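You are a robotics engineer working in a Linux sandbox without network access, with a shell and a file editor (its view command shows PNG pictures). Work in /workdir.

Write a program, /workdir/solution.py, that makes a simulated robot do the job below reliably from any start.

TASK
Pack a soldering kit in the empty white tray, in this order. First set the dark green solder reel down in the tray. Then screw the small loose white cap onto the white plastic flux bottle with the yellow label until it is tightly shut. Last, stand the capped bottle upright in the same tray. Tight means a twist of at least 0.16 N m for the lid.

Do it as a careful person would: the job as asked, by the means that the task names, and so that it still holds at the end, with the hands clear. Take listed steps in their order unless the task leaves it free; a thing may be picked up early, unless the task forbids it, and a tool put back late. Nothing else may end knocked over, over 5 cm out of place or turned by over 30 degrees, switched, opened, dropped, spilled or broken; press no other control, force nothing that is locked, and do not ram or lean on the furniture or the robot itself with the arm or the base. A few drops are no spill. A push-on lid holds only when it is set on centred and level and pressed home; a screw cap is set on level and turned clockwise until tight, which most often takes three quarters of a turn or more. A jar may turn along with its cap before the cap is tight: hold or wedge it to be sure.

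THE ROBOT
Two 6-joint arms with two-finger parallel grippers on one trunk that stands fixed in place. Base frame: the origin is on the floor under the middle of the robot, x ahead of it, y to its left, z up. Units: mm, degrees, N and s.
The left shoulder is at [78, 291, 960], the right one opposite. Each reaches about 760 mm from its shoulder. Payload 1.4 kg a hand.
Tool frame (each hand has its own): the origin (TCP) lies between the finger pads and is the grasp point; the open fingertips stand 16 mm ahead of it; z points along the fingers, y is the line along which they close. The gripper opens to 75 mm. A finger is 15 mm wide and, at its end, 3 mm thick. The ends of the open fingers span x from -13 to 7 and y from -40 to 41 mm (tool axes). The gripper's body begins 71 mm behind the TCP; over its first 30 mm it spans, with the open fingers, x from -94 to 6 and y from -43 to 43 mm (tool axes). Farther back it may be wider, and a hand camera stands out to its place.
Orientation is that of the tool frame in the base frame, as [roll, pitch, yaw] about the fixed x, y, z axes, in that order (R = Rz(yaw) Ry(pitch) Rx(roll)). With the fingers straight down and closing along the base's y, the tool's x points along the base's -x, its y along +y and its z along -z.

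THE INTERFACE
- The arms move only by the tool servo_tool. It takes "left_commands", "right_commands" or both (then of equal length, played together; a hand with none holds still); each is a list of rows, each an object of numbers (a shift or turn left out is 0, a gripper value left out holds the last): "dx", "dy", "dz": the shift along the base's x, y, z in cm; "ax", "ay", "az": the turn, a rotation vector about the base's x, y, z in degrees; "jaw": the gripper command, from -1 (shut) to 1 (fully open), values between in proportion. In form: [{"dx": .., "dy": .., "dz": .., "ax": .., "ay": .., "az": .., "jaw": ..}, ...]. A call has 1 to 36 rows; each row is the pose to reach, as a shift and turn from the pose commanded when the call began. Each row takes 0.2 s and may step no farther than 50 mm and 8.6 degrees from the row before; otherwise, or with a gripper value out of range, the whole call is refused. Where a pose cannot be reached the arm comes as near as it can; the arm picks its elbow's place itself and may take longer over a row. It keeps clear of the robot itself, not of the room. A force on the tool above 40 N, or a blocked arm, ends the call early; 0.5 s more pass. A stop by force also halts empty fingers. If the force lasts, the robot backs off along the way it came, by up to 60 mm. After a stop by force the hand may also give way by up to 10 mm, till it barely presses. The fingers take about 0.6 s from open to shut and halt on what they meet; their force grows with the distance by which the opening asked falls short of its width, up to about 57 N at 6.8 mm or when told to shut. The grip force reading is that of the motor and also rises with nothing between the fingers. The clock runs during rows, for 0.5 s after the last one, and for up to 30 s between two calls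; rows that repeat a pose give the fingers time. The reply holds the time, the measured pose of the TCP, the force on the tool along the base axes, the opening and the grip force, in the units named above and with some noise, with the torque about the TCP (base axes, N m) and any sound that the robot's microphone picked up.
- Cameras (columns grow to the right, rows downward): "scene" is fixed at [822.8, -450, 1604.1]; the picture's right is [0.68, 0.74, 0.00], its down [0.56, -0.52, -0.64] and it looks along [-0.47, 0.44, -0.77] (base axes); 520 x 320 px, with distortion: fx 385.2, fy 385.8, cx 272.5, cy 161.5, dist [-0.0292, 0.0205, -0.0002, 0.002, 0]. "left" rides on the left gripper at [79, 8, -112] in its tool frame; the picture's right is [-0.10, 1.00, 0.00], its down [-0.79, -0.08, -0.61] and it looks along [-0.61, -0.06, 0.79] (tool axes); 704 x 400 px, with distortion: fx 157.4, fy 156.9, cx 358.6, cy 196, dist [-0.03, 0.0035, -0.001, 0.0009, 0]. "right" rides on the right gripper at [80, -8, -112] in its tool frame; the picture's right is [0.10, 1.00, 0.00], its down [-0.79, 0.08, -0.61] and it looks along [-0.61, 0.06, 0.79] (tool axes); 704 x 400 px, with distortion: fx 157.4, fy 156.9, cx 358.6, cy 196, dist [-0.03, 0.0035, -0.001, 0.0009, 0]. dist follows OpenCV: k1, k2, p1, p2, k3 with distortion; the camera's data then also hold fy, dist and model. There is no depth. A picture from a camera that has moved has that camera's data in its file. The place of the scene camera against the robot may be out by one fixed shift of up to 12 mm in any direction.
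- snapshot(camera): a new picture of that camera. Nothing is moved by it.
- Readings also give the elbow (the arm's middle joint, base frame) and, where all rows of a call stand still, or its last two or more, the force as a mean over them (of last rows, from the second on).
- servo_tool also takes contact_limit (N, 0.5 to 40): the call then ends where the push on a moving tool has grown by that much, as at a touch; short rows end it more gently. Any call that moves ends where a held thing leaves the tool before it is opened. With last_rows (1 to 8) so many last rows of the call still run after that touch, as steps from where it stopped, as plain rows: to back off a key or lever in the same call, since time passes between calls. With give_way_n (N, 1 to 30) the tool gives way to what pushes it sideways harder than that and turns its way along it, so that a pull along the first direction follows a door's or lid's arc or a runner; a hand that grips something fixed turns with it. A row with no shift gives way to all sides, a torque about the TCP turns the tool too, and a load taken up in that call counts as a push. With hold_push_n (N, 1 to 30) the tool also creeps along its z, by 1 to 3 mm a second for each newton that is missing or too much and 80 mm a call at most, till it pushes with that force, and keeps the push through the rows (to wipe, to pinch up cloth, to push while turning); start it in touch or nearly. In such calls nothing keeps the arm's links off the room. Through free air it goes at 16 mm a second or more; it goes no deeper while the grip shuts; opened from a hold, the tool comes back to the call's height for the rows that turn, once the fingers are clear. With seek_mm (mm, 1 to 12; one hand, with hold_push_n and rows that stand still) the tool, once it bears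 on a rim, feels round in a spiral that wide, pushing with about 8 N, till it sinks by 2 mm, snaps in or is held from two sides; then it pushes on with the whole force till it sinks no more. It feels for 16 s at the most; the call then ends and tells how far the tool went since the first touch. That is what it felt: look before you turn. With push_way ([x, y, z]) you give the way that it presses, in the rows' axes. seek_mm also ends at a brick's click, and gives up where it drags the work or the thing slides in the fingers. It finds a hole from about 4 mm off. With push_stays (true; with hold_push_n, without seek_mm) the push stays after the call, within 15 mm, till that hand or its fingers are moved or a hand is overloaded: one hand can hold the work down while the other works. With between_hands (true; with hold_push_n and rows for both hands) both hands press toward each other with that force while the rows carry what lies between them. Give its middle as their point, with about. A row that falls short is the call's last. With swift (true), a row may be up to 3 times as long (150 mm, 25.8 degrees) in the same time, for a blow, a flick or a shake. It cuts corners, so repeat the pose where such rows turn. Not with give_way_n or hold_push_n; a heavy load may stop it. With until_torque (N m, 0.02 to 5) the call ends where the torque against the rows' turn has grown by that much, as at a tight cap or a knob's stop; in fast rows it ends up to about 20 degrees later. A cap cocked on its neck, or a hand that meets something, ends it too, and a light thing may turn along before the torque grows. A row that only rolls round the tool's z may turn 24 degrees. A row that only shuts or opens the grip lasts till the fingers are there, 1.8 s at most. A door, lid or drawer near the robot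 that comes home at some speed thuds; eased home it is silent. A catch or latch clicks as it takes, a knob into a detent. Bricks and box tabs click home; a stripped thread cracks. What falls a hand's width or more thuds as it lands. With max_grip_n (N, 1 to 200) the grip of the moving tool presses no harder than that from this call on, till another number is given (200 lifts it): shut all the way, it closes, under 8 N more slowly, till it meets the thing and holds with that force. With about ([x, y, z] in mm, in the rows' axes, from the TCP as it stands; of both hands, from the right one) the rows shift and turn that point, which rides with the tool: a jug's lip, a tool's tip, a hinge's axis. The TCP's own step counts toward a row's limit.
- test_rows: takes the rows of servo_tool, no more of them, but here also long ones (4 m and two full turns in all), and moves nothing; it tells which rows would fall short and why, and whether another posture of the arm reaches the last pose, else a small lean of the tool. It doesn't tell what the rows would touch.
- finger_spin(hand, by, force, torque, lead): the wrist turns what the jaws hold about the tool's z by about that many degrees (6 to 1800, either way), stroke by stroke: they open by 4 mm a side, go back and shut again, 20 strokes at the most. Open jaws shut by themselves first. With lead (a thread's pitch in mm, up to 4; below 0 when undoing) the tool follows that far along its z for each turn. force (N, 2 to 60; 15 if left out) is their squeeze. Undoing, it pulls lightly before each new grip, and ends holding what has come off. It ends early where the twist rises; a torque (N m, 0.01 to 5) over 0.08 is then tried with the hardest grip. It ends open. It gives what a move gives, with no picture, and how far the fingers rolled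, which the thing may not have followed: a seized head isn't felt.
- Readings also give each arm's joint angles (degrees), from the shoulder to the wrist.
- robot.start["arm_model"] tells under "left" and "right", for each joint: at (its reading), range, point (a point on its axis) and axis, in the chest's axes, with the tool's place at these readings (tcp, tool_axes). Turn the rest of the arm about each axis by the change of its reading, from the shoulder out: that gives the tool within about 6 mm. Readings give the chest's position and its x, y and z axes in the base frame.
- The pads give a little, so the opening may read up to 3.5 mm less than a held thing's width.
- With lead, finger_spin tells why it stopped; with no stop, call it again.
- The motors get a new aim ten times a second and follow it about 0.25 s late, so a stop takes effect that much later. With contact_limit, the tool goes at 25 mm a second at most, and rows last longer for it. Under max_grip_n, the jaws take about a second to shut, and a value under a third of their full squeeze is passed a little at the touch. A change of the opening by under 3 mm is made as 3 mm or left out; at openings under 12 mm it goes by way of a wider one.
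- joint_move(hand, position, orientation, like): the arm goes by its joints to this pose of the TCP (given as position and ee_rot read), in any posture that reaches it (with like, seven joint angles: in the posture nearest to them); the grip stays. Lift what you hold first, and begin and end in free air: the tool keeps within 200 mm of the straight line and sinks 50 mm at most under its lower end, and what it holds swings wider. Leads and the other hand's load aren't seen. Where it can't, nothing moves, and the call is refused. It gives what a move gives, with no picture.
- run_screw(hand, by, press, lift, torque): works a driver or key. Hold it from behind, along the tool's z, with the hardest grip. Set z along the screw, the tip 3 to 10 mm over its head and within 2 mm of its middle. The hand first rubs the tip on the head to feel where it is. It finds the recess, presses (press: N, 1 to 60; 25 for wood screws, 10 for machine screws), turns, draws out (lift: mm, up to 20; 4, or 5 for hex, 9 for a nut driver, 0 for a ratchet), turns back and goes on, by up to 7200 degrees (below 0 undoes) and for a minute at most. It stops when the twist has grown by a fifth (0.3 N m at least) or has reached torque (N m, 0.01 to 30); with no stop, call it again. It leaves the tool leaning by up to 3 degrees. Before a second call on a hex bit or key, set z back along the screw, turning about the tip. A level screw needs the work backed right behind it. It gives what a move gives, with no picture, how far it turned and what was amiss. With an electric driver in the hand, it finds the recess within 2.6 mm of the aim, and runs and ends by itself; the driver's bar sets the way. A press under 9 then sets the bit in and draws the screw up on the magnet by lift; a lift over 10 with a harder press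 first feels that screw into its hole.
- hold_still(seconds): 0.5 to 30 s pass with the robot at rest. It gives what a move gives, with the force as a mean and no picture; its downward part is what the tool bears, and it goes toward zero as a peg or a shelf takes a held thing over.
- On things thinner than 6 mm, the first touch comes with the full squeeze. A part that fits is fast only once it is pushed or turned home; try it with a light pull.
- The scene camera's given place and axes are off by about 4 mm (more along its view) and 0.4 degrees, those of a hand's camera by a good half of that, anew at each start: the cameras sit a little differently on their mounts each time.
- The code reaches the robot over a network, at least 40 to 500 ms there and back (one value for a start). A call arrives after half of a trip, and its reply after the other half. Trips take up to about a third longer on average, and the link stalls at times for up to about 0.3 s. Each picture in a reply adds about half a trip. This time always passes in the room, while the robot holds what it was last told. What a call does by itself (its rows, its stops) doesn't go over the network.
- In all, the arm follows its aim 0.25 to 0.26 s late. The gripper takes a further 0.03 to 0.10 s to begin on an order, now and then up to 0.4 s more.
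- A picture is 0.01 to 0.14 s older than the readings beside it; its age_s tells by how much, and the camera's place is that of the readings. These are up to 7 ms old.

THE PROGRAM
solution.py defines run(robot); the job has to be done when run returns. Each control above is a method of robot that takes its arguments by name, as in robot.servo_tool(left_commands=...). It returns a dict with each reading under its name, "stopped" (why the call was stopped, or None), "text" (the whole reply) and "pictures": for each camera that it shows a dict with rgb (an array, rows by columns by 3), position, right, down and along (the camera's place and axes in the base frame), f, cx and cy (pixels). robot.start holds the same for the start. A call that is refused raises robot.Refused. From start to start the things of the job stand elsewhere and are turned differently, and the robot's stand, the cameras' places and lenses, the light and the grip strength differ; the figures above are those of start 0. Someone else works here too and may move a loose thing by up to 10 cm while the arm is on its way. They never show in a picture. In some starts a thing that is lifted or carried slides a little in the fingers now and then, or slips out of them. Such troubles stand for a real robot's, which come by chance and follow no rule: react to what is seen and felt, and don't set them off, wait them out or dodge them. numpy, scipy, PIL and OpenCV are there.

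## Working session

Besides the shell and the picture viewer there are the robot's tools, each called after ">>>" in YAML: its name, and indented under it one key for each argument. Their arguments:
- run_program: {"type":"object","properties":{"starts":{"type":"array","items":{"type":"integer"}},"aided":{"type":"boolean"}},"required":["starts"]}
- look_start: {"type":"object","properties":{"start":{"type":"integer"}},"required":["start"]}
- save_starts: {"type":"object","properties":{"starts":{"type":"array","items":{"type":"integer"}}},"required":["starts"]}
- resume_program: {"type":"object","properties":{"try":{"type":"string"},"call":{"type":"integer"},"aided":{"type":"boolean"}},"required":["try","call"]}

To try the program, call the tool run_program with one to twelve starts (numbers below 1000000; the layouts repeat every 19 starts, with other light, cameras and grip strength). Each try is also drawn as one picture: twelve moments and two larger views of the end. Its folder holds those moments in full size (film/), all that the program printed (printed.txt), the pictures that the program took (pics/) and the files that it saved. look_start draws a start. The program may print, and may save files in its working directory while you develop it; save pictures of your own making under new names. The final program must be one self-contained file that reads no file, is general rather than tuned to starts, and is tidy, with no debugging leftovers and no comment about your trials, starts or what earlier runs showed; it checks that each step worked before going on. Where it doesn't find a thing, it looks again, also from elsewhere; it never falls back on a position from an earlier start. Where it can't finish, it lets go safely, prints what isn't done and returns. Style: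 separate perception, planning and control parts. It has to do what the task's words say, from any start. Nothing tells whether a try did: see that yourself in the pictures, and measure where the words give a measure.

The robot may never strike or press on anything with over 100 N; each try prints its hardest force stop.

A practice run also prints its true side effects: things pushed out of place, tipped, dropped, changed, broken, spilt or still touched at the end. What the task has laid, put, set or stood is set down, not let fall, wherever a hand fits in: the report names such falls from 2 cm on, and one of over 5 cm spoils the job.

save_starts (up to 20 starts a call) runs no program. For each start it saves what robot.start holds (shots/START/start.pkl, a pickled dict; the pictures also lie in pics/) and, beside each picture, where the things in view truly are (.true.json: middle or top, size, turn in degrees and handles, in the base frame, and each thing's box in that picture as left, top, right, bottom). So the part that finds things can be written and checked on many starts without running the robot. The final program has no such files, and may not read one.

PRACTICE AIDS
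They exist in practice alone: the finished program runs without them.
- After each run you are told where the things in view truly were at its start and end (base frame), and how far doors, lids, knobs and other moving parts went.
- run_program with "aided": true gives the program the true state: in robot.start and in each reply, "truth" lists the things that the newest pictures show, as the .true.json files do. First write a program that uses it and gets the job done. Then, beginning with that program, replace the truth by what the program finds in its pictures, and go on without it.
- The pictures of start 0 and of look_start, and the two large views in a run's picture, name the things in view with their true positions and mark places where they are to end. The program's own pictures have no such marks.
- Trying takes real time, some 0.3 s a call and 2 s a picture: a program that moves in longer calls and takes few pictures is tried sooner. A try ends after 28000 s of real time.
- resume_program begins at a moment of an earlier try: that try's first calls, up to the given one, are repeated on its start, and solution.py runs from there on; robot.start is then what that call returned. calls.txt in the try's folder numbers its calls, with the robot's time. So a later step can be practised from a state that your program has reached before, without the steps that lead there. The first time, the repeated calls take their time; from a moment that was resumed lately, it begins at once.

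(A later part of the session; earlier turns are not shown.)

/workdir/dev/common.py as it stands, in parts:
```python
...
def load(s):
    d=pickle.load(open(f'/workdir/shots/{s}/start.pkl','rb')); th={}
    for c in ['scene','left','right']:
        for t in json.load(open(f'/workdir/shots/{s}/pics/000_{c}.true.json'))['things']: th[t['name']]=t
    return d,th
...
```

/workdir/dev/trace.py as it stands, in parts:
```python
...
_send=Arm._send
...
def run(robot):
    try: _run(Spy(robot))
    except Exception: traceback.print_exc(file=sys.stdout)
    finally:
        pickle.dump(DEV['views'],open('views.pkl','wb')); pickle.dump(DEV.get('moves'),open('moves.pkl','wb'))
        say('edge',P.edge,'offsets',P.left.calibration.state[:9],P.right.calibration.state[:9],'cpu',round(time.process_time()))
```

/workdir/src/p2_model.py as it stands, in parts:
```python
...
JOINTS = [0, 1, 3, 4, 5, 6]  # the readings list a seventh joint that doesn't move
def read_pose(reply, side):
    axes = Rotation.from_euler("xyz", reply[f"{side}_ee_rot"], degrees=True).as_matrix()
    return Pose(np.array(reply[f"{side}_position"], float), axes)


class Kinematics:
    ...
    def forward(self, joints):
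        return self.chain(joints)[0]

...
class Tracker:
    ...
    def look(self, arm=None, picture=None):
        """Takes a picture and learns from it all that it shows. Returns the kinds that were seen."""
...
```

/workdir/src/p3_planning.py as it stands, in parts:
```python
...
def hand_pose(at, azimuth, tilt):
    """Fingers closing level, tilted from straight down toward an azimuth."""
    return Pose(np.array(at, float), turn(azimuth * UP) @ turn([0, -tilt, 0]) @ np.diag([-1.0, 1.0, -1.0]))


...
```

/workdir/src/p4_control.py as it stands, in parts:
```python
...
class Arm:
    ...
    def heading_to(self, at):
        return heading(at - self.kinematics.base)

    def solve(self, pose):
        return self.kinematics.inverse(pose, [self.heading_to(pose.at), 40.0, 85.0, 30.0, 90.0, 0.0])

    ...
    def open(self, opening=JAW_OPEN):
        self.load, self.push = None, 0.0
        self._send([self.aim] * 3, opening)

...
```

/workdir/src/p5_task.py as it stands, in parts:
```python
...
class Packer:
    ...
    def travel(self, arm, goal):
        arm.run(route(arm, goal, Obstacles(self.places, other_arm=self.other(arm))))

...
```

```bash
cd /workdir; ls runs | tail -30; cat show.sh dev/sum.py dev/off.py dev/ed.py; ./show.sh 017 4 | head -120
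```

```text
002_start0
003_start12
003_start8
004_start0
005_start0
006_start0
007_start0
008_start0
009_start0
010_start0
011_start0
012_start0
013_start0
013_start12
013_start8
014_start0
015_start0
016_start0
017_start1
017_start2
017_start3
017_start4
017_start5
017_start6
018_start5
019_start5
020_start1
020_start3
020_start5
#!/bin/bash
# show.sh run-prefix start [cols]
cd /workdir; cat runs/$1_start$2/printed.txt | sed 's/  */ /g; s/\.0,/,/g; s/\.0\]/]/g; s/\[ /[/g; s/ 0\. \]/]/g; s/capped bottle/capped/g; s/ sag \[.*//' | cut -c1-${3:-170}
import sys,glob,re
for r in sorted(glob.glob(f'/workdir/runs/{sys.argv[1]}*'),key=lambda s:(s.split('_start')[0],int(s.split('start')[-1]))):
    L=open(r+'/printed.txt').read().split('\n'); print('==',r.split('/')[-1],'looks',sum(' look ' in l for l in L),'seat tries',sum(bool(re.search(r' cap \[.* (7\d|6[3-9])\.\] Mz',l)) for l in L)+1)
    for l in L:
        if re.search(r'While|Not done|Traceback|Error|  \* call|  ! call|packed|tight:',l): print('  ',re.sub(r'\.0(?=[,\]])','',re.sub(' +',' ',l))[:int(sys.argv[2]) if len(sys.argv)>2 else 170])
"""offline access to the views of a run"""
import sys, glob, pickle, numpy as np, cv2
np.set_printoptions(suppress=True, precision=2, linewidth=180)
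exec(''.join(open(f).read() for f in sorted(glob.glob('/workdir/src/p*.py'))))
KINDS={k.name:k for k in (TRAY,REEL,CAP,BOTTLE,CAPPED)}
NAMES={'tray':'parts tray','reel':'solder reel','cap':'lid','bottle':'flux bottle','capped bottle':'flux bottle'}
def views(run):
    run=sorted(glob.glob(f'/workdir/runs/{run}*'))[-1]
    return pickle.load(open(run+'/views.pkl','rb'))
def mk(d,mask=True):
    at,ax=d['pose']
    v=View(dict(rgb=cv2.imdecode(d['png'],1),position=at,right=ax[:,0],down=ax[:,1],along=ax[:,2],f=d['focal'][0],fy=d['focal'][1],cx=d['centre'][0],cy=d['centre'][1],dist=d['lens']))
    if mask: v=v.without(Pose(h[1],h[2]).outward(part) for h in d['hands'] for part in hand_parts(h[3]))
    return v
def true_pose(d,name):
    t=d['truth'].get(NAMES[name])
    if t is None: return None
    return Pose(np.array([t['centre'][0],t['centre'][1],t['foot_top_z'][0]]),turn((t['yaw'] if name=='tray' else 0)*UP))
def draw(v,items=(),zoom=2,crop=None,shade=True,gamma=1):
    im=v.rgb.copy()
    if gamma!=1: im=np.uint8(255*(im/255)**gamma)
    im=cv2.resize(im,None,fx=zoom,fy=zoom,interpolation=cv2.INTER_CUBIC)
    if shade:
        for c in cv2.findContours(cv2.resize(v.clear,None,fx=zoom,fy=zoom,interpolation=cv2.INTER_NEAREST),cv2.RETR_LIST,cv2.CHAIN_APPROX_NONE)[0]: cv2.polylines(im,[c],True,(0,120,255),1)
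    for kind,pose,col in items:
        for pts,_ in EDGES[kind](v,pose):
            for p in v.project(pts): cv2.circle(im,tuple(np.int32(np.round((p+0.5)*zoom-0.5)).tolist()),0 if zoom<4 else 1,col,-1)
    if crop is not None:
        c,h=crop; c=np.int32((np.array(c)+.5)*zoom); h=int(h*zoom); im=cv2.copyMakeBorder(im,h,h,h,h,0); c=np.clip(c,0,[im.shape[1]-2*h,im.shape[0]-2*h]); im=im[c[1]:c[1]+2*h,c[0]:c[0]+2*h].copy()
    return im
def sheet(ims,cols,out):
    H=max(i.shape[0] for i in ims); W=max(i.shape[1] for i in ims)
    rows=(len(ims)+cols-1)//cols; S=np.zeros((rows*H,cols*W,3),np.uint8)
    for k,i in enumerate(ims): S[k//cols*H:k//cols*H+i.shape[0],k%cols*W:k%cols*W+i.shape[1]]=i
    cv2.imwrite('/workdir/view/'+out,S[:,:,::-1])
def quality(v,kind,p,turns=()):
    s=fit_outline(v,EDGES[kind],p,4,3,[UP] if kind is TRAY else turns)
    if s is None: return 0,None
    st,off,_,_=edge_profiles(v,EDGES[kind],s.pose,1.5,np.zeros((0,3)))
    return float(np.mean(st[:,len(off)//2]/(st.max(1)+3))),s
def tune(setp,x0,steps,items,rounds=3):
    x=np.array(x0,float); steps=np.array(steps,float)
    def f(x):
        setp(x); return np.mean([quality(*i)[0] for i in items])
    best=f(x); print('start',x,round(best,4))
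    for r in range(rounds):
        for k in range(len(x)):
            for sg in (1,-1):
                moved=False
                while True:
                    y=x.copy(); y[k]+=sg*steps[k]; q=f(y)
                    if q>best+2e-4: best,x,moved=q,y,True
                    else: break
                if moved: break
        print(r,x,round(best,4)); steps=steps*0.6
    setp(x); return x
def sub(p,a,b,n=1):
    s=open(p).read(); assert a in s,(p,a); open(p,'w').write(s.replace(a,b,n))
def cut(p,a,b,new):
    s=open(p).read(); i=s.index(a); j=s.index(b,i) if b else len(s); open(p,'w').write(s[:i]+new+s[j:])
H,P,M,L,C,T=['/workdir/src/'+n for n in ('p0_head.py','p1_perception.py','p2_model.py','p3_planning.py','p4_control.py','p5_task.py')]
 0.0 survey [None]
 0.0 look 1 scene tray[-4. -7. 0.] bottle[-3.3 -7.8] reel[-6.8 -9.4] cap[-5.7 -8.8] 
 0.0 look 2 left tray[-5. 2.2] bottle[-5.4 0.4] reel[-4.8 3.4] cap[-5.4 0.1] 
 0.0 look 3 right tray[9.3 1.9] bottle[7.6 7.2] reel[6.9 4.8] 
 0.0 travel left [400. 200. 970.] [None]
 4.3 look 4 left tray[-7.1 0.8] bottle[-9.3 0.6] reel[-6.8 0.6] cap[-8.3 -0.5] 
 4.3 travel left [350. 350. 960.] [2]
 8.2 look 5 left bottle[-9.8 3.1] cap[-10.1 2.7] 
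 8.2 travel left [270. 380. 1000.] [4]
 11.3 look 6 left tray[-8.3 3.6] reel[-7.4 4.3] cap[-8.5 4.7] 
 11.3 travel right [400. -200. 970.] [6]
 14.4 look 7 right tray[6.4 -0.6] bottle[9.6 0.5] reel[9.3 1.1] 
 14.4 travel right [350. -350. 960.] [8]
 18.3 look 8 right tray[11.5 -3.6] reel[12. -5.7] 
 18.3 travel right [270. -380. 1000.] [10]
 21.1 look 9 right tray[15.7 -6.7] bottle[9.3 -4.1] reel[10. -6.6] 
 21.1 pack reel [12]
 21.1 transfer reel [12]
 21.1 take reel [12]
 23.3 travel right [545. -397.6 824. ] [13]
 27.7 look 10 right reel[7.2 -1.6] 
 31.5 look 11 right reel[7.2 -1.1] 
 35.0 look 12 right tray[11.6 -4.] reel[7.3 -1.1] 
 35.0 close_on reel [22]
 37.4 width 61.6
 37.4 leave right [23]
 38.7 # call 24 in hand [9.9 -2.1 -2.3] tilt 0 believed [3.1 -0. 2.6] z 751.0 w 61.6
 40.1 look 13 right reel[7.8 -0.7 0.8] | load [18.6 -1.9 17.9] tilt 45.0
 47.6 # call 28 in hand [10.6 0.3 -1.4] tilt 1 believed [3.1 -1.9 2.3] z 796.0 w 61.6
 47.6 look 14 right reel[7.6 -1.5 2.5] tray[5.2 -4.] bottle[5.7 -2.6] cap[10.9 10.2] | load [18.8 -1.9 17.6] tilt 45.0
 49.8 # call 30 in hand [8.6 2. -1.2] tilt 1 believed [3.2 -1.9 2. ] z 763.0 w 61.6
 49.8 look 15 right reel[7.1 -3. 1.9] tray[5.4 -3.] bottle[6.4 -2.8] | load [19.5 -2.3 17.1] tilt 45.0
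 54.9 let_go right [34]
 58.1 look 16 right tray[4.5 -5.4] bottle[6.1 -3.8] reel[7.8 -3.6] cap[9.4 3.6] 
 58.1 cap_bottle [37]
 58.1 make_capping_room bottle [37]
 58.1 take_cap [37]
 58.1 take cap [37]
 58.1 travel right [270. -380. 1000.] [37]
 64.4 travel left [549.4 242.6 796. ] [39]
 70.6 look 17 left bottle[-1. 1.5] reel[-1.3 -1.3] cap[-0.8 0.9] 
While trying to screw the cap tightly onto the bottle: something is in the way of the left hand.
 76.3 recover [46]
 82.3 travel left [270. 380. 1000.] [50]
 87.7 look 18 scene tray[-3.7 -5.7] bottle[-3.2 -6.7] reel[-6.6 -8.] cap[-5.5 -7.8] 
 87.7 cap_bottle [52]
 87.7 make_capping_room bottle [52]
 87.7 take_cap [52]
 87.7 take cap [52]
 89.7 travel left [534.5 231.2 796. ] [53]
 95.6 look 19 left tray[-3.1 1.5] bottle[-4.2 1.3] cap[-3.8 -0.5] 
 101.2 look 20 left bottle[-5.2 0.1] cap[-4.5 -0.9] 
 103.3 ! call 62 ['stops so far: 1, the hardest at 40 N', 'stopped in row 2 (left hand): the force on the tool passed its limit at 40 N (the readings are from after the s
While trying to screw the cap tightly onto the bottle: the left arm was stopped: stopped in row 2 (left hand): the force on the tool passed its limit at 40 N (the reading
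 103.3 recover [62]
 104.9 ! call 63 ['stops so far: 1, the hardest at 40 N']
 106.1 ! call 64 ['stops so far: 1, the hardest at 40 N']
 107.4 ! call 65 ['stops so far: 1, the hardest at 40 N']
 108.5 ! call 66 ['stops so far: 1, the hardest at 40 N']
 108.5 travel left [270. 380. 1000.] [66]
 114.3 ! call 67 ['stops so far: 1, the hardest at 40 N']
 114.3 travel right [270. -380. 1000.] [67]
 116.6 ! call 68 ['stops so far: 1, the hardest at 40 N']
 116.6 look 21 scene tray[-4.5 -5.7] bottle[-4.1 -7.] reel[-8.1 -9.2] cap[-6.4 -8.1] 
Not done: screw the cap tightly onto the bottle; stand the capped in the tray.
 116.6 edge 416.0 offsets [0.7 0.4 0.1 1.7 2.3 0.4 0.1 -2.2 0.9] [-1.1 -0.1 0.5 -2.1 -2.6 -2.5 -1.2 -0. 4. ] cpu 11
```

```bash
cd /workdir; grep "call 62" runs/017_start4/printed.txt; cat runs/017_start4/calls.txt | sed -n 38,66p | cut -c1-220; python3 - <<'E'
import pickle,numpy as np
np.set_printoptions(suppress=True,precision=1,linewidth=200)
m=pickle.load(open('runs/017_start4/moves.pkl','rb'))
for d in m:
    if d['side']=='left' and 38<d['n']<64: print(d['n'],len(d['aims']),'aim',d['aims'][-1],'j',d['j1'],'sag',d['sag'],d['at'])
s=pickle.load(open('shots/4/start.pkl','rb'))
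print(s['arm_model']['left']['range'])
E
```

```text
 103.3        ! call 62 ['stops so far: 1, the hardest at 40 N', 'stopped in row 2 (left hand): the force on the tool passed its limit at 40 N (the readings are from after the stop); the commanded pose is now the measured one']
38 62.9 s servo_tool
39 64.4 s servo_tool
40 70.6 s servo_tool
41 70.8 s snapshot
42 72.4 s servo_tool
43 73.5 s servo_tool
44 74.5 s servo_tool
45 75.4 s servo_tool
46 76.3 s servo_tool
47 78.7 s servo_tool
48 79.9 s servo_tool
49 81.2 s servo_tool
50 82.3 s servo_tool
51 87.7 s servo_tool
52 87.9 s snapshot
53 89.7 s servo_tool
54 95.6 s servo_tool
55 95.8 s snapshot
56 97.4 s servo_tool
57 98.4 s servo_tool
58 99.3 s servo_tool
59 100.2 s servo_tool
60 101.2 s servo_tool
61 101.4 s snapshot
62 103.3 s servo_tool
63 104.9 s servo_tool
64 106.1 s servo_tool
65 107.4 s servo_tool
66 108.5 s servo_toolTraceback (most recent call last):
  File "<stdin>", line 3, in <module>
FileNotFoundError: [Errno 2] No such file or directory: 'runs/017_start4/moves.pkl'
```

>>> run_program:
  starts: [4]
  aided: true

```text
start 4: the program ran to its end; ended at 70 s after 45 calls; force stops 0; side effects: flux bottle/cap is still touched; picture: runs/021_start4/film.png
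truly, at the start (base frame, mm): solder reel middle [535.0, -391.0, 772.0], turned 174.0 degrees; parts tray middle [546.0, -30.0, 765.0], turned -13.0 degrees; flux bottle middle [474.0, 150.0, 814.0], turned -133.0 degrees; lid middle [540.0, 239.0, 758.0], turned -90.0 degrees
truly, at the end (base frame, mm): solder reel middle [535.0, -391.0, 772.0], turned 174.0 degrees; parts tray middle [546.0, -30.0, 765.0], turned -13.0 degrees; flux bottle middle [474.0, 150.0, 814.0], turned -133.0 degrees; lid middle [475.0, 149.0, 877.0], turned -18.0 degrees; calibration plate middle [765.0, 64.0, 757.0], turned -86.0 degrees; power board middle [815.0, 201.0, 781.0], turned -90.0 degrees; plug-in relay middle [755.0, -35.0, 759.0], turned -70.0 degrees; power board middle [815.0, 274.0, 781.0], turned -92.0 degrees; board tray middle [815.0, 274.0, 761.0], turned -90.0 degrees; plug-in relay middle [833.0, 263.0, 771.0], turned -92.0 degrees; power board middle [815.0, 347.0, 781.0], turned -89.0 degrees; plug-in relay middle [833.0, 337.0, 771.0], turned -89.0 degrees; tool drawer middle [592.0, -103.0, 578.0], slid to 0.0 (shut 0.0, open 380.0)
truly, parts that move: tester hood turns from 0 (shut) to 92 (open) degrees: -0 at the start, -0 to -0 on the way, -0 at the end; test button slides from 0 (shut) to 3 (open) mm: -0 at the start, -0 to -0 on the way, -0 at the end; inspect button slides from 0 (shut) to 3 (open) mm: -0 at the start, -0 to -0 on the way, -0 at the end; read code button slides from 0 (shut) to 3 (open) mm: -0 at the start, -0 to -0 on the way, -0 at the end; tool drawer slides from 0 (shut) to 380 (open) mm: 0 at the start, 0 to 0 on the way, 0 at the end; calibrate button slides from 0 (shut) to 3 (open) mm: -0 at the start, -0 to -0 on the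 way, -0 at the end
e[-10.1   3.1   0. ] cap[-10.7   2.6   0. ] 
   7.7   travel left [ 270.  380. 1000.] [4]
  10.7   look 6 left tray[-8.2  3.1  0. ] reel[-7.   3.5  0. ] cap[-8.1  4.5  0. ] 
  10.7   travel right [ 400. -200.  970.] [6]
  13.8   look 7 right tray[6.1 0.1 0. ] bottle[8.8 0.6 0. ] reel[9.2 2.3 0. ] 
  13.8   travel right [ 350. -350.  960.] [8]
  17.6   look 8 right tray[11.2 -3.2  0. ] reel[11.3 -5.4  0. ] 
  17.6   travel right [ 270. -380. 1000.] [10]
  20.4   look 9 right tray[15.6 -6.6  0. ] bottle[ 9.9 -4.4  0. ] reel[10.2 -6.8  0. ] 
  20.4  make_capping_room bottle [12]
  20.4  take_cap [12]
  20.4   take cap  [12]
  22.5    travel left [531.9 243.5 796. ] [13]
  28.0    look 10 left tray[-4.9  1.7  0. ] bottle[-5.8  2.8  0. ] cap[-5.   1.8  0. ] 
  33.2    look 11 left tray[-4.3  1.   0. ] bottle[-5.1  2.6  0. ] cap[-4.2  1.6  0. ] 
  38.7    look 12 left bottle[-6.2  2.9  0. ] cap[-5.5  2.   0. ] 
  40.6    close_on cap [28]
  42.6      width 26.2 sag [ 0.1 -0.  -0.2  0.1 -0.   0. ]
  42.6  seat_cap [29]
  42.6   look 13 left cap[-3.6  1.5 -2.9] bottle[-5.8  2.6  0. ] | load [-0.1  0.  29.3] tilt 0.5 sag [ 0.1 -0.  -0.2  0.1 -0.   0. ]
  44.7      # call 31 in hand [-3.3 -2.1 18.7] tilt 1 believed [-0.2 -0.  21.3] z 763.0 w 26.2
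  45.8      # call 32 in hand [-2.5  0.  19.9] tilt 1 believed [-0.2 -0.  21.3] z 775.0 w 26.2
  46.8   travel left [468.  152.3 927.3] [33]
  50.7       # call 34 in hand [-0.2 -7.4 18.9] tilt 2 believed [-0.2 -0.  21.3] z 894.0 w 26.2
  50.7   look 14 left cap[-6.4  3.2 -3. ] tray[-8.4  1.4  0. ] bottle[-8.   0.8  0. ] | load [-0.  -0.  29.3] tilt 0.5 sag [ 0.1 -0.   1.1 -0.5 -0.   0. ]
  54.0      # call 38 in hand [ 0.4 -9.1 16.7] tilt 1 believed [-0.1 -0.  21.3] z 893.0 w 26.2
  54.0   look 15 left cap[-7.   4.2 -4.1] tray[-9.5  2.1  0. ] bottle[-8.5  1.3  0. ] | load [ 0.3 -0.1 29.2] tilt 0.5 sag [ 0.  -0.2 -0.1 -0.  -0.   0.1]
  59.3   look 16 left cap[-6.5  4.  -4.6] tray[-9.8  2.1  0. ] bottle[-8.4  1.2  0. ] | load [ 0.5 -0.1 29.2] tilt 0.5 sag [ 0.  -0.2 -0.1 -0.  -0.   0.1]
  67.1      cap [ 0.7 -0.7  1.8] az 65 rel 115.0 [ 0.  0. 69.] Mz -0.01 0.03
  67.1   look 17 left cap[-9.8 -2.   3.2] tray[-10.    2.1   0. ] bottle[-8.4  1.3  0. ] | load [ 6.7  0.5 21.4] tilt 6.1 sag [ 0.  -0.2 -0.1 -0.  -0.   0.1]
  69.6      cap [0.7 0.7 1.2] az 65 rel 115.0 [ 1. -1. 63.] Mz -0.02 0.02
The kit is packed.
  69.6  edge 416.0 offsets [0.5 0.4 0.5 1.7 2.4 0.3 0.6 0.  0.5] [-1.2  0.7 -0.2 -2.8 -2.7 -2.6 -0.9 -0.3  1.9] cpu 7
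```

```bash
cd /workdir; python3 - <<'E'
import pickle,numpy as np
np.set_printoptions(suppress=True,precision=1,linewidth=200)
m=pickle.load(open('runs/021_start4/moves.pkl','rb'))
for d in m:
    if d['side']=='left' and 12<d['n']<64: print(d['n'],len(d['aims']),'aim',d['aims'][-1],'j',d['j1'],'sag',d['sag'],d['at'])
s=pickle.load(open('shots/4/start.pkl','rb'))
print(s['arm_model']['left']['range'])
E
```

```text
13 3 aim [-18.4  -1.6  99.4  79.   87.8 -17.7] j [-18.2  -1.2  99.6  78.9  87.6 -17.6] sag [0. 0. 0. 0. 0. 0.] [ 271.4  380.6 1002. ]
14 24 aim [ 6.5 70.5 36.1 71.3 88.   0.2] j [ 6.1 69.8 36.5 70.9 87.7 -0.2] sag [0. 0. 0. 0. 0. 0.] [534.9 244.7 795.5]
16 1 aim [ 6.7 72.4 34.4 71.6 87.7  0.3] j [ 6.2 71.6 35.1 71.4 87.6 -0.1] sag [0. 0. 0. 0. 0. 0.] [534.  243.  786.9]
17 1 aim [ 6.8 72.3 34.2 71.6 87.9  0.4] j [ 6.6 72.2 33.1 72.3 87.8  0.2] sag [ 0.2  0.  -0.2  0.   0.   0.1] [536.6 240.1 789.9]
18 1 aim [ 6.6 70.9 35.6 70.8 87.4 -0.1] j [ 6.5 72.1 35.3 71.2 87.6 -0.2] sag [ 0.2  0.   0.4 -0.3  0.   0.1] [532.1 241.1 782.6]
19 1 aim [ 6.6 70.5 34.7 71.3 87.8  0.4] j [ 6.5 71.2 34.8 71.6 87.7  0.2] sag [ 0.2 -0.3  0.4 -0.3  0.   0.1] [535.5 240.7 791.6]
20 1 aim [ 6.7 72.  34.8 70.8 87.7 -0.1] j [ 6.5 71.8 35.1 70.6 87.7 -0. ] sag [ 0.2 -0.3  0.4 -0.3  0.   0.1] [536.4 240.3 784.9]
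22 2 aim [ 6.5 73.2 37.  68.2 87.5 -0.2] j [ 6.5 72.8 37.4 67.9 87.7  0. ] sag [ 0.2 -0.3  0.2 -0.1  0.   0.1] [533.7 240.5 765.9]
23 1 aim [ 6.5 73.  36.1 68.8 87.4 -0.3] j [ 6.5 72.3 36.4 68.5 87.5 -0. ] sag [ 0.2 -0.3  0.1  0.   0.   0. ] [537.4 239.8 774.3]
24 1 aim [ 6.5 73.5 36.1 68.8 87.9 -0.3] j [ 6.4 72.5 36.5 68.6 87.7 -0.2] sag [ 0.1 -0.1  0.1  0.   0.  -0. ] [536.1 241.3 771.9]
25 1 aim [ 6.6 73.6 36.  68.5 87.8  0.2] j [ 6.5 73.1 36.1 68.8 87.7 -0.2] sag [ 0.1  0.1  0.   0.   0.  -0. ] [535.  240.3 769. ]
26 1 aim [ 6.5 72.2 36.9 68.2 87.7  0.3] j [ 6.4 72.6 37.6 67.7 87.7  0.3] sag [ 0.1  0.1  0.  -0.   0.   0.1] [534.  241.5 766.3]
28 1 aim [ 6.4 71.5 37.1 68.2 87.4 -0.2] j [ 6.4 72.3 37.1 68.4 87.7  0.1] sag [ 0.1  0.1 -0.2  0.2  0.   0.1] [534.5 240.5 771.3]
29 3 aim [ 6.4 71.5 37.1 68.2 87.4 -0.2] j [ 6.4 71.5 36.8 68.9 87.5 -0. ] sag [ 0.1 -0.  -0.2  0.1 -0.   0. ] [536.3 240.3 779.3]
31 3 aim [ 6.4 70.5 36.1 69.5 87.4 -0.2] j [ 6.4 70.9 35.3 70.  87.5 -0. ] sag [ 0.1 -0.  -0.2  0.1 -0.   0. ] [540.4 239.6 790.6]
32 2 aim [ 6.5 70.  33.1 73.1 87.4 -0. ] j [ 6.5 70.3 33.8 72.7 87.4 -0.1] sag [ 0.1 -0.  -0.2  0.1 -0.   0. ] [537.2 238.4 802.8]
33 1 aim [ 6.4 71.5 33.4 73.  87.7  0.3] j [ 6.3 71.8 31.3 74.  87.5  0.3] sag [ 0.1 -0.  -0.2  0.1 -0.   0. ] [538.4 239.8 800.9]
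34 16 aim [13.9 38.3 64.8 75.1 88.3 79.4] j [13.6 39.  64.8 74.8 88.  78.8] sag [ 0.1 -0.   1.1 -0.5 -0.   0. ] [463.5 153.8 921. ]
36 1 aim [14.3 37.7 67.3 72.4 88.3 79.7] j [14.1 38.7 67.  72.6 88.3 79.2] sag [ 0.1 -0.   1.1 -0.5 -0.   0. ] [462.6 151.4 912.4]
37 1 aim [14.1 37.6 66.2 73.  87.8 79.8] j [14.1 38.4 66.8 72.8 87.9 79.6] sag [ 0.1 -0.2  0.9 -0.4 -0.   0.2] [462.8 150.5 915.6]
38 1 aim [14.  38.7 65.4 73.3 88.3 79.3] j [14.1 38.5 66.1 73.  88.  79.5] sag [ 0.1 -0.2  0.2 -0.2 -0.   0.2] [464.9 150.  917.7]
40 20 aim [14.2 39.1 69.6 69.3 88.2 79.7] j [14.1 38.6 69.  69.5 88.2 79.6] sag [ 0.  -0.2 -0.1 -0.  -0.   0.1] [466.8 150.8 904.1]
42 6 aim [14.2 39.5 70.5 67.6 88.2 79.7] j [14.1 38.9 68.9 69.3 88.2 79.6] sag [ 0.  -0.2 -0.1 -0.  -0.   0.1] [468.  151.  901.7]
43 23 aim [13.7 39.1 70.8 68.  87.8 79.3] j [13.6 38.4 70.3 68.4 88.  78.9] sag [ 0.  -0.2 -0.1 -0.  -0.   0.1] [466.6 154.3 899.5]
45 6 aim [13.7 39.4 71.6 66.6 87.8 79.3] j [13.6 39.3 70.3 67.7 88.  78.9] sag [ 0.  -0.2 -0.1 -0.  -0.   0.1] [468.  154.4 892.8]
[[-148.0, 173.0], [-88.0, 118.0], [0.0, 0.0], [2.0, 175.0], [-88.0, 88.0], [2.0, 178.0], [-118.0, 118.0]]
```

```bash
cd /workdir; python3 - <<'E'
import pickle,numpy as np,glob
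np.set_printoptions(suppress=True,precision=2,linewidth=200)
for f in sorted(glob.glob('runs/*/moves.pkl')):
    m=pickle.load(open(f,'rb'))
    print(f)
    for d in m:
        if np.abs(d['aims']-d['a0']).max()<1e-6: print(d['n'],d['side'],len(d['aims']),'trail0',d['a0']-d['j0'],'moved',d['j1']-d['j0'],d['load'],d['at'])
E
```

```text
runs/020_start1/moves.pkl
13 left 3 trail0 [ 0.4  -0.55 -0.24  0.08  0.6   1.05] moved [ 0.13 -0.1  -0.05  0.03  0.46  0.37] None [ 270.14  382.98 1001.53]
27 left 3 trail0 [ 0.05 -0.44  0.51 -0.52  0.04 -0.01] moved [-0.06 -0.31  0.82 -0.51 -0.   -0.06] None [482.37 171.08 769.16]
runs/020_start3/moves.pkl
13 left 3 trail0 [-0.15 -0.5  -0.34  0.12  0.17  0.43] moved [-0.09 -0.   -0.07 -0.02  0.05  0.03] None [ 270.83  381.17 1001.67]
22 left 3 trail0 [ 0.09 -0.97 -0.57  0.5   0.37  0.36] moved [-0.13 -0.11 -0.35  0.54  0.07  0.25] None [507.41 153.07 815.87]
35 left 3 trail0 [ 0.15 -0.86  0.26  0.43  0.37  0.11] moved [-0.09  0.03 -0.09  0.16 -0.09  0.  ] None [479.71 147.   841.18]
38 left 3 trail0 [ 0.2  -0.62 -0.75  0.77  0.32  0.2 ] moved [-0.09 -0.05 -0.16  0.18 -0.11  0.08] None [481.09 147.26 921.51]
49 left 3 trail0 [-0.09 -0.73 -0.28  0.09 -0.02  0.05] moved [-0.11 -0.   -0.37  0.32 -0.08 -0.01] None [440.58 271.65 772.34]
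runs/020_start5/moves.pkl
13 left 3 trail0 [-0.04 -0.19 -0.77  0.53  0.32  0.43] moved [-0.01 -0.06  0.07 -0.1   0.18  0.03] None [ 271.05  380.04 1000.38]
23 left 3 trail0 [ 0.1   0.18  0.74 -0.57  0.    0.39] moved [-0.16 -0.01  0.18 -0.3  -0.02  0.13] None [421.77 170.31 769.24]
runs/021_start4/moves.pkl
13 left 3 trail0 [-0.25 -0.55 -0.51  0.1   0.22  0.07] moved [ 0.02 -0.11 -0.29 -0.04  0.02  0.1 ] None [ 271.38  380.63 1002.03]
29 left 3 trail0 [-0.08 -0.85  0.01 -0.14 -0.31 -0.3 ] moved [-0.07 -0.81 -0.31  0.52 -0.2  -0.07] None [536.32 240.32 779.28]
```

```bash
cd /workdir; cat xb.sh dev/x_base.py dev/x3.py; cat > dev/x4.py <<'E'
def work(self):
    arm=self.left; np.set_printoptions(precision=2)
    for at in ([530,240,830],[430,170,830]):
        goal=hand_pose(at,arm.heading_to(np.array(at,float)),0)
        arm.run(list(np.linspace(arm.true_joints,arm.solve(goal),20)))
        base=arm.aim.copy()
        print('base',base,arm.joints-base)
        for k in (1,2,3):
            for rows in (1,5):
                for d in (1.5,0,-1.5,0):
                    aim=base.copy(); aim[k]+=d
                    arm._send(list(np.linspace(arm.aim,aim,rows+1)[1:])); a=arm.joints-aim
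                    arm._send([aim]*2); print('joint',k,'rows',rows,'d',d,'j-aim',a,'then',arm.joints-aim)
    return []
Packer.work=work
E
./xb.sh x4
```

```text
#!/bin/bash
cd /workdir; cat src/p*.py dev/trace.py dev/x_base.py dev/$1.py > solution.py; python3 -c "import runpy;runpy.run_path('solution.py')"
def over_neck(self):
    """dev: cap in hand over the neck"""
    self.survey(); self.make_capping_room(BOTTLE); self.take_cap()
    arm=self.left; self.tracker.look(arm); arm.lift(20.0)
    for _ in range(2):
        at=self.places[BOTTLE].at; az=arm.heading_to(at)+STROKE[0]
        self.travel(arm, arm.load.hand_for(at + (BOTTLE.height + CAP_HOVER) * UP, az)); at=self.locate(arm,BOTTLE)
    return arm,at,az
def rel():
    T=DEV['truth']; return np.subtract(T['lid']['centre'],T['flux bottle']['centre'])
def vis(self,arm):
    """cap foot relative to the mouth, in tool axes, from one picture: z-tight and free fits"""
    v=self.tracker.view(arm); v.pose=arm.calibration.camera(arm.joints)[0]
    c=arm.pose*arm.load.pose; sc=fit_outline(v,cap_edges,c,3,0.3); 
    vb=v.without([c.outward(body(CAP))]); sb=fit_outline(vb,bottle_edges,self.places[BOTTLE],4,3)
    d=sc.pose.at-sb.pose.at-128*UP
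    return f"cap-mouth {np.round(d,2).tolist()} capfit {np.round(arm.pose.inward(sc.pose.at),2).tolist()} {sc.support:.2f} bot {np.round(sb.pose.at,2).tolist()} {sb.support:.2f}"
def work(self):
    self.survey(); self.make_capping_room(BOTTLE); self.take_cap(); self.seat_cap()
    return []
Packer.work=work
```

>>> run_program:
  starts: [4]

```text
start 4: the program ran to its end; ended at 129 s after 98 calls; force stops 0; side effects: flux bottle tipped; picture: runs/022_start4/film.png
truly, at the start (base frame, mm): solder reel middle [535.0, -391.0, 772.0], turned 174.0 degrees; parts tray middle [546.0, -30.0, 765.0], turned -13.0 degrees; flux bottle middle [474.0, 150.0, 814.0], turned -133.0 degrees; lid middle [540.0, 239.0, 758.0], turned -90.0 degrees
truly, at the end (base frame, mm): solder reel middle [535.0, -391.0, 772.0], turned 174.0 degrees; parts tray middle [546.0, -30.0, 765.0], turned -13.0 degrees; flux bottle middle [468.0, 131.0, 777.0], turned -59.0 degrees; lid middle [540.0, 239.0, 758.0], turned -90.0 degrees; cross screwdriver middle [500.0, 30.0, 557.0], turned -87.0 degrees; calibration plate middle [765.0, 64.0, 757.0], turned -86.0 degrees; power board middle [815.0, 201.0, 781.0], turned -90.0 degrees; plug-in relay middle [755.0, -35.0, 759.0], turned -70.0 degrees; power board middle [815.0, 274.0, 781.0], turned -92.0 degrees; board tray middle [815.0, 274.0, 761.0], turned -90.0 degrees; tool drawer middle [592.0, -103.0, 578.0], slid to 0.0 (shut 0.0, open 380.0)
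truly, parts that move: inspect button slides from 0 (shut) to 3 (open) mm: -0 at the start, -0 to -0 on the way, -0 at the end; read code button slides from 0 (shut) to 3 (open) mm: -0 at the start, -0 to -0 on the way, -0 at the end; tool drawer slides from 0 (shut) to 380 (open) mm: 0 at the start, 0 to 0 on the way, 0 at the end; calibrate button slides from 0 (shut) to 3 (open) mm: -0 at the start, -0 to -0 on the way, -0 at the end
 0.64  0.38 -0.27 -0.25  0.01]
joint 1 rows 1 d -1.5 j-aim [-0.23  1.05 -0.03 -0.07 -0.05 -0.18] then [-0.26  1.08 -0.08  0.05 -0.15 -0.21]
joint 1 rows 1 d 0 j-aim [-0.21 -0.34 -0.01 -0.3  -0.05 -0.15] then [-0.21 -0.32 -0.05 -0.28 -0.05 -0.16]
joint 1 rows 5 d 1.5 j-aim [-0.19 -0.65  0.19 -0.39 -0.05 -0.14] then [-0.19 -0.63  0.16 -0.37 -0.05 -0.14]
joint 1 rows 5 d 0 j-aim [-0.13  0.73 -0.16  0.48 -0.05 -0.18] then [-0.12  0.75 -0.22  0.52 -0.05 -0.17]
joint 1 rows 5 d -1.5 j-aim [-0.06  1.11 -0.11  0.16 -0.05 -0.1 ] then [-0.04  1.12 -0.13  0.16 -0.05 -0.09]
joint 1 rows 5 d 0 j-aim [-0.05 -0.32  0.05 -0.08 -0.05 -0.1 ] then [-0.04 -0.29  0.01 -0.06 -0.05 -0.09]
joint 2 rows 1 d 1.5 j-aim [-0.12 -0.3  -0.42 -0.03 -0.05 -0.06] then [-0.11 -0.33 -0.34 -0.08 -0.05 -0.06]
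joint 2 rows 1 d 0 j-aim [-0.12 -0.27  0.03  0.39 -0.05 -0.07] then [-0.16 -0.38  0.09  0.24 -0.05 -0.11]
joint 2 rows 1 d -1.5 j-aim [-0.15 -0.29 -0.01  0.36 -0.04 -0.1 ] then [-0.13 -0.26 -0.07  0.38 -0.04 -0.08]
joint 2 rows 1 d 0 j-aim [-0.27 -0.27 -0.39  0.21 -0.15 -0.12] then [-0.19 -0.23 -0.34  0.23 -0.05 -0.04]
joint 2 rows 5 d 1.5 j-aim [-0.17 -0.14 -0.2  -0.11 -0.05 -0.12] then [-0.19 -0.16 -0.12 -0.17 -0.05 -0.14]
joint 2 rows 5 d 0 j-aim [-0.17 -0.12 -0.02  0.4  -0.15 -0.12] then [-0.17 -0.12 -0.02  0.4  -0.15 -0.12]
joint 2 rows 5 d -1.5 j-aim [-0.08 -0.26  0.53 -0.02 -0.05 -0.12] then [-0.07 -0.23  0.49 -0.   -0.05 -0.12]
joint 2 rows 5 d 0 j-aim [-0.2  -0.22 -0.13 -0.2  -0.15 -0.15] then [-0.15 -0.17 -0.02 -0.16 -0.15 -0.09]
joint 3 rows 1 d 1.5 j-aim [-0.1  -0.14  0.04 -0.25 -0.05 -0.04] then [-0.16 -0.09 -0.08 -0.08 -0.05 -0.  ]
joint 3 rows 1 d 0 j-aim [-0.11 -0.13 -0.02  0.41 -0.05 -0.06] then [-0.11 -0.12 -0.07  0.44 -0.05 -0.06]
joint 3 rows 1 d -1.5 j-aim [-0.17 -0.2  -0.13  0.28 -0.04 -0.02] then [-0.13 -0.12 -0.22  0.29 -0.04 -0.08]
joint 3 rows 1 d 0 j-aim [-0.14 -0.19 -0.06 -0.19 -0.15 -0.09] then [-0.13 -0.18 -0.07 -0.2  -0.05 -0.08]
joint 3 rows 5 d 1.5 j-aim [-0.04 -0.12 -0.24  0.01 -0.05 -0.08] then [-0.04 -0.12 -0.24  0.01 -0.05 -0.08]
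joint 3 rows 5 d 0 j-aim [-0.07 -0.09  0.05  0.38 -0.05 -0.02] then [-0.08 -0.06  0.02  0.4  -0.05 -0.03]
joint 3 rows 5 d -1.5 j-aim [-0.05 -0.2   0.26  0.2  -0.04 -0.  ] then [-0.04 -0.2   0.24  0.21 -0.04  0.01]
joint 3 rows 5 d 0 j-aim [-0.06 -0.13  0.1  -0.32 -0.05 -0.01] then [-0.06 -0.13  0.1  -0.32 -0.05 -0.01]
The kit is packed.
 128.6  edge None offsets [0. 0. 0. 0. 0. 0. 0. 0. 0.] [0. 0. 0. 0. 0. 0. 0. 0. 0.] cpu 1
```

```bash
cd /workdir; head -27 runs/022_start4/printed.txt; python3 - <<'E'
import pickle,numpy as np
np.set_printoptions(suppress=True,precision=2,linewidth=200)
s=pickle.load(open('shots/4/start.pkl','rb'))
print(s['text'][:1500] if 'text' in s else s.keys())
E
```

```text
base [ 7.1  69.34 31.56 79.42 89.75 -0.25] [ 0.14 -1.59  2.02 -1.37 -0.35  0.21]
joint 1 rows 1 d 1.5 j-aim [ 0.04 -0.83  0.56 -0.27 -0.25  0.2 ] then [ 0.03 -0.9   0.95 -0.39 -0.25  0.19]
joint 1 rows 1 d 0 j-aim [ 0.02  0.1   1.95 -1.19 -0.25  0.18] then [ 0.02 -0.08  2.47 -1.33 -0.25  0.19]
joint 1 rows 1 d -1.5 j-aim [ 0.   -0.48  1.49 -0.65 -0.35  0.17] then [ 0.03 -0.64  1.59 -0.79 -0.35  0.19]
joint 1 rows 1 d 0 j-aim [-0.07 -1.13  0.96 -0.27 -0.35  0.2 ] then [-0.05 -1.26  1.26 -0.44 -0.35  0.21]
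joint 1 rows 5 d 1.5 j-aim [-0.01 -1.05  0.69 -0.28 -0.25  0.26] then [ 0.01 -1.04  0.67 -0.27 -0.25  0.18]
joint 1 rows 5 d 0 j-aim [ 0.04  0.8   0.01  0.05 -0.15  0.2 ] then [ 0.03  0.79  0.03  0.04 -0.15  0.19]
joint 1 rows 5 d -1.5 j-aim [-0.    0.83 -0.86  0.59 -0.15  0.16] then [-0.01  0.91 -1.03  0.68 -0.15  0.16]
joint 1 rows 5 d 0 j-aim [ 0.01 -0.31  0.43 -0.16 -0.05  0.17] then [-0.   -0.58  0.64 -0.4  -0.05  0.16]
joint 2 rows 1 d 1.5 j-aim [ 0.03  0.11 -0.48 -0.07  0.05  0.19] then [ 0.04 -0.09 -0.14 -0.31  0.05  0.2 ]
joint 2 rows 1 d 0 j-aim [-0.08  0.28 -0.91  0.39 -0.05  0.19] then [-0.04  0.16  0.28 -0.08 -0.05  0.22]
joint 2 rows 1 d -1.5 j-aim [-0.08  0.35 -0.44  0.25 -0.05  0.18] then [-0.08  0.5  -0.68  0.44 -0.05  0.18]
joint 2 rows 1 d 0 j-aim [ 0.01  0.46 -0.46  0.27  0.05  0.17] then [-0.01  0.25 -0.12  0.03 -0.05  0.15]
joint 2 rows 5 d 1.5 j-aim [ 0.03 -0.11  1.43 -0.76 -0.04 -0.  ] then [ 0.03 -0.17  1.57 -0.83 -0.04 -0.  ]
joint 2 rows 5 d 0 j-aim [ 0.06  0.45 -1.61  0.82 -0.05  0.03] then [ 0.07  0.37 -1.43  0.72 -0.05  0.03]
joint 2 rows 5 d -1.5 j-aim [ 0.02 -0.07 -0.25  0.18 -0.06 -0.01] then [ 0.02  0.1  -0.62  0.39 -0.06 -0.02]
joint 2 rows 5 d 0 j-aim [ 0.05 -0.14 -1.2   0.4  -0.05  0.02] then [-0.01  0.04 -1.48  0.7  -0.05 -0.04]
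joint 3 rows 1 d 1.5 j-aim [ 0.04  0.58 -0.2  -0.21 -0.04  0.01] then [ 0.04  0.72 -0.45 -0.02 -0.04  0.01]
joint 3 rows 1 d 0 j-aim [-0.01  0.34 -0.99  0.51 -0.05  0.05] then [-0.02  0.96 -1.4   0.8  -0.05 -0.06]
joint 3 rows 1 d -1.5 j-aim [-0.02  0.42 -0.13  0.27 -0.05 -0.06] then [ 0.01  0.44 -0.23  0.25 -0.05 -0.03]
joint 3 rows 1 d 0 j-aim [ 0.08  0.03  1.25 -0.82 -0.05  0.04] then [ 0.08  0.24  0.89 -0.57 -0.05  0.05]
joint 3 rows 5 d 1.5 j-aim [ 0.05  0.51 -1.32  0.06  0.05  0.01] then [ 0.01  0.4  -0.77 -0.17 -0.04 -0.03]
joint 3 rows 5 d 0 j-aim [ 0.03  0.81  0.09 -0.14 -0.05 -0.01] then [ 0.03  0.74  0.22 -0.2  -0.05 -0.01]
joint 3 rows 5 d -1.5 j-aim [-0.04  0.26 -1.64  1.03 -0.06  0.02] then [-0.04  0.26 -1.61  1.01 -0.06  0.02]
joint 3 rows 5 d 0 j-aim [-0.01  0.72  0.35 -0.11 -0.04 -0.04] then [-0.    0.52  0.84 -0.4  -0.04 -0.04]
base [19.49 41.74 81.28 56.42 90.25  0.25] [-0.32  0.67  0.02 -0.04 -0.25  0.03]
joint 1 rows 1 d 1.5 j-aim [-0.31 -0.74  0.34 -0.45 -0.25 -0.06] then [-0.31 -0.78  0.44 -0.51 -0.25 -0.06]
clock: 0.0
left_position: [309.7, 125.7, 989.9]
left_ee_rot: [179.9, 0.5, 179.8]
left_contact_force: [0.5, -0.5, 0.3]
left_moment: [-0.04, -0.01, 0.0]
left_grip_width: 75.0
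left_grip_force: 0.0
left_joint angles: [30.8, 15.0, 0.0, 85.2, 79.4, 90.3, 30.6]
left_elbow: [136.1, 255.0, 1215.0]
right_position: [301.2, -142.3, 989.2]
right_ee_rot: [-179.9, 0.0, -179.8]
right_contact_force: [0.1, -0.4, -0.6]
right_moment: [-0.04, 0.02, 0.01]
right_grip_width: 75.0
right_grip_force: 0.0
right_joint angles: [29.0, 11.9, 0.0, 89.4, 78.8, 90.1, 28.8]
right_elbow: [125.1, -264.0, 1218.2]
chest position: [0.1, -0.1, 960.1]
chest axes: [[1.0, -0.0002, 0.0], [0.0002, 1.0, 0.0], [0.0, 0.0, 1.0]]
```

```bash
cd /workdir; cat > dev/x4.py <<'E'
def work(self):
    arm=self.left; np.set_printoptions(precision=2)
    self.tracker.look(None,self.robot.start['pictures']['scene'])
    for at in ([520,300,830],):
        goal=hand_pose(at,arm.heading_to(np.array(at,float)),0)
        self.travel(arm,goal)
        base=arm.aim.copy()
        def show(t):
            raw=np.array(arm.reply['left_joint angles'])[JOINTS]; K=arm.kinematics
            print(t,'raw-aim',(raw-arm.aim)[1:4],'ref-raw',(arm.joints-raw)[1:4],'xyz err',read_pose(arm.reply,'left').at-K.forward(arm.aim).at,'F',arm.reply['left_contact_force'])
        print('base',base); show('')
        for k in (1,2,3):
            for d in (3,0,-3,0):
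                aim=base.copy(); aim[k]+=d
                arm._send(list(np.linspace(arm.aim,aim,7)[1:])); show(f'j{k} {d:2}')
                arm._send([aim]*8); show('     ')
    return []
Packer.work=work
E
./xb.sh x4
```

```text
(no output)
```

>>> run_program:
  starts: [4]
  aided: true

```text
start 4: the program ran to its end; ended at 56 s after 25 calls; force stops 0; side effects: none; picture: runs/023_start4/film.png
truly, at the start (base frame, mm): solder reel middle [535.0, -391.0, 772.0], turned 174.0 degrees; parts tray middle [546.0, -30.0, 765.0], turned -13.0 degrees; flux bottle middle [474.0, 150.0, 814.0], turned -133.0 degrees; lid middle [540.0, 239.0, 758.0], turned -90.0 degrees
truly, at the end (base frame, mm): solder reel middle [535.0, -391.0, 772.0], turned 174.0 degrees; parts tray middle [546.0, -30.0, 765.0], turned -13.0 degrees; flux bottle middle [474.0, 150.0, 814.0], turned -133.0 degrees; lid middle [540.0, 239.0, 758.0], turned -90.0 degrees; power board middle [815.0, 274.0, 781.0], turned -92.0 degrees; board tray middle [815.0, 274.0, 761.0], turned -90.0 degrees; power board middle [815.0, 201.0, 781.0], turned -90.0 degrees; calibration plate middle [765.0, 64.0, 757.0], turned -86.0 degrees; read code button middle [772.0, 555.0, 808.0], slid to -0.0 (shut 0.0, open 3.0); cross screwdriver middle [500.0, 30.0, 557.0], turned -87.0 degrees; calibrate button middle [772.0, 620.0, 808.0], slid to -0.0 (shut 0.0, open 3.0); plug-in relay middle [755.0, -35.0, 759.0], turned -70.0 degrees
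truly, parts that move: inspect button slides from 0 (shut) to 3 (open) mm: -0 at the start, -0 to -0 on the way, -0 at the end; read code button slides from 0 (shut) to 3 (open) mm: -0 at the start, -0 to -0 on the way, -0 at the end; calibrate button slides from 0 (shut) to 3 (open) mm: -0 at the start, -0 to -0 on the way, -0 at the end
im [ 0.81  0.19 -0.24] ref-raw [-0.1   0.25 -0.16] xyz err [-2.03  0.43 -7.37] F [13.7, -1.0, -1.1]
      raw-aim [ 0.81  0.19 -0.24] ref-raw [-0.17  0.42 -0.26] xyz err [-2.23  0.43 -7.47] F [7.7, 0.2, -0.1]
j1 -3 raw-aim [ 1.01 -0.21  0.16] ref-raw [ 0.06  0.04 -0.  ] xyz err [-2.06  0.11 -7.54] F [9.6, -1.0, 0.2]
      raw-aim [ 1.01 -0.11  0.16] ref-raw [ 0.01  0.01 -0.04] xyz err [-2.16  0.21 -7.54] F [7.3, -0.4, -0.5]
j1  0 raw-aim [-0.89  0.49 -0.14] ref-raw [-0.04  0.09 -0.06] xyz err [0.37 0.33 4.93] F [-9.6, -0.3, -0.1]
      raw-aim [-0.89  0.39 -0.14] ref-raw [-0.    0.09  0.  ] xyz err [0.47 0.33 5.03] F [-6.5, -0.2, 0.7]
j2  3 raw-aim [-0.19  0.19 -0.24] ref-raw [-0.04  0.08 -0.05] xyz err [0.51 0.36 0.53] F [5.0, -0.3, 0.6]
      raw-aim [-0.19  0.19 -0.14] ref-raw [-0.11  0.23 -0.23] xyz err [0.31 0.36 0.43] F [3.6, -0.6, -0.1]
j2  0 raw-aim [-0.49  0.29 -0.14] ref-raw [ 0.06  0.   -0.07] xyz err [ 0.57 -0.07  2.13] F [2.2, 0.1, 0.6]
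      raw-aim [-0.39  0.29 -0.14] ref-raw [ 0.05 -0.12  0.06] xyz err [ 0.37 -0.17  1.93] F [0.3, -0.2, 0.8]
j2 -3 raw-aim [-0.09 -0.81  0.46] ref-raw [-0.11  0.16 -0.06] xyz err [ 1.49 -0.01  4.32] F [-7.4, -1.0, -0.8]
      raw-aim [-0.09 -0.81  0.46] ref-raw [-0.06  0.07 -0.02] xyz err [1.59 0.09 4.32] F [-6.0, -0.1, 0.2]
j2  0 raw-aim [ 0.51 -0.61  0.26] ref-raw [ 0.09 -0.11  0.01] xyz err [ 0.67 -0.47 -1.77] F [12.4, 0.1, -0.7]
      raw-aim [ 0.61 -0.51  0.26] ref-raw [-0.05  0.08 -0.04] xyz err [-0.33 -0.07 -2.57] F [4.6, -0.2, 0.3]
j3  3 raw-aim [ 0.31 -0.01  0.16] ref-raw [ 0.    0.06 -0.07] xyz err [-1.32  0.16 -2.42] F [-6.7, 0.2, -1.0]
      raw-aim [ 0.31 -0.01  0.06] ref-raw [-0.09  0.17 -0.09] xyz err [-1.12  0.16 -2.22] F [-3.6, 0.1, -0.6]
j3  0 raw-aim [ 0.21 -0.11  0.46] ref-raw [-0.06  0.08 -0.02] xyz err [-2.03 -0.57 -0.67] F [-12.9, 0.0, -0.8]
      raw-aim [ 0.11 -0.31  0.46] ref-raw [ 0.07 -0.02 -0.06] xyz err [-0.63 -0.07  0.13] F [-4.1, -0.2, -1.6]
j3 -3 raw-aim [ 0.31 -0.21  0.06] ref-raw [-0.02  0.03 -0.02] xyz err [-0.07 -0.11 -1.59] F [6.3, -0.2, -0.2]
      raw-aim [ 0.31 -0.21  0.06] ref-raw [-0.06  0.13 -0.08] xyz err [-0.17 -0.01 -1.69] F [4.1, 0.0, -0.2]
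j3  0 raw-aim [ 0.31 -0.71  0.56] ref-raw [-0.11  0.23 -0.13] xyz err [-0.13 -0.17  0.53] F [-6.4, -0.2, -0.7]
      raw-aim [ 0.31 -0.71  0.56] ref-raw [-0.03  0.03 -0.01] xyz err [ 0.07 -0.17  0.73] F [-5.0, 0.2, 0.0]
The kit is packed.
  56.0  edge None offsets [0. 0. 0. 0. 0. 0. 0. 0. 0.] [0. 0. 0. 0. 0. 0. 0. 0. 0.] cpu 1
```

```bash
cd /workdir; cat runs/023_start4/printed.txt | head -9
```

```text
   0.0  look 0 scene tray[-4. -7.  0.] bottle[-3.3 -7.8  0. ] reel[-6.8 -9.4  0. ] cap[-5.7 -8.8  0. ] 
   0.0  travel left [520. 300. 830.] [None]
base [-0.18 62.29 45.31 72.44 89.75 -0.25]
 raw-aim [-0.99  1.09 -0.64] ref-raw [-0.13  0.29 -0.16] xyz err [-0.23  0.33  3.03] F [-12.4, -0.2, -0.9]
j1  3 raw-aim [-0.79  0.29 -0.14] ref-raw [-0.03  0.1  -0.09] xyz err [1.31 0.35 4.63] F [-6.6, 0.5, 0.6]
      raw-aim [-0.79  0.29 -0.14] ref-raw [-0.03  0.09 -0.07] xyz err [1.31 0.45 4.73] F [-6.2, 0.6, 0.5]
j1  0 raw-aim [ 0.81  0.19 -0.24] ref-raw [-0.1   0.25 -0.16] xyz err [-2.03  0.43 -7.37] F [13.7, -1.0, -1.1]
      raw-aim [ 0.81  0.19 -0.24] ref-raw [-0.17  0.42 -0.26] xyz err [-2.23  0.43 -7.47] F [7.7, 0.2, -0.1]
j1 -3 raw-aim [ 1.01 -0.21  0.16] ref-raw [ 0.06  0.04 -0.  ] xyz err [-2.06  0.11 -7.54] F [9.6, -1.0, 0.2]
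```

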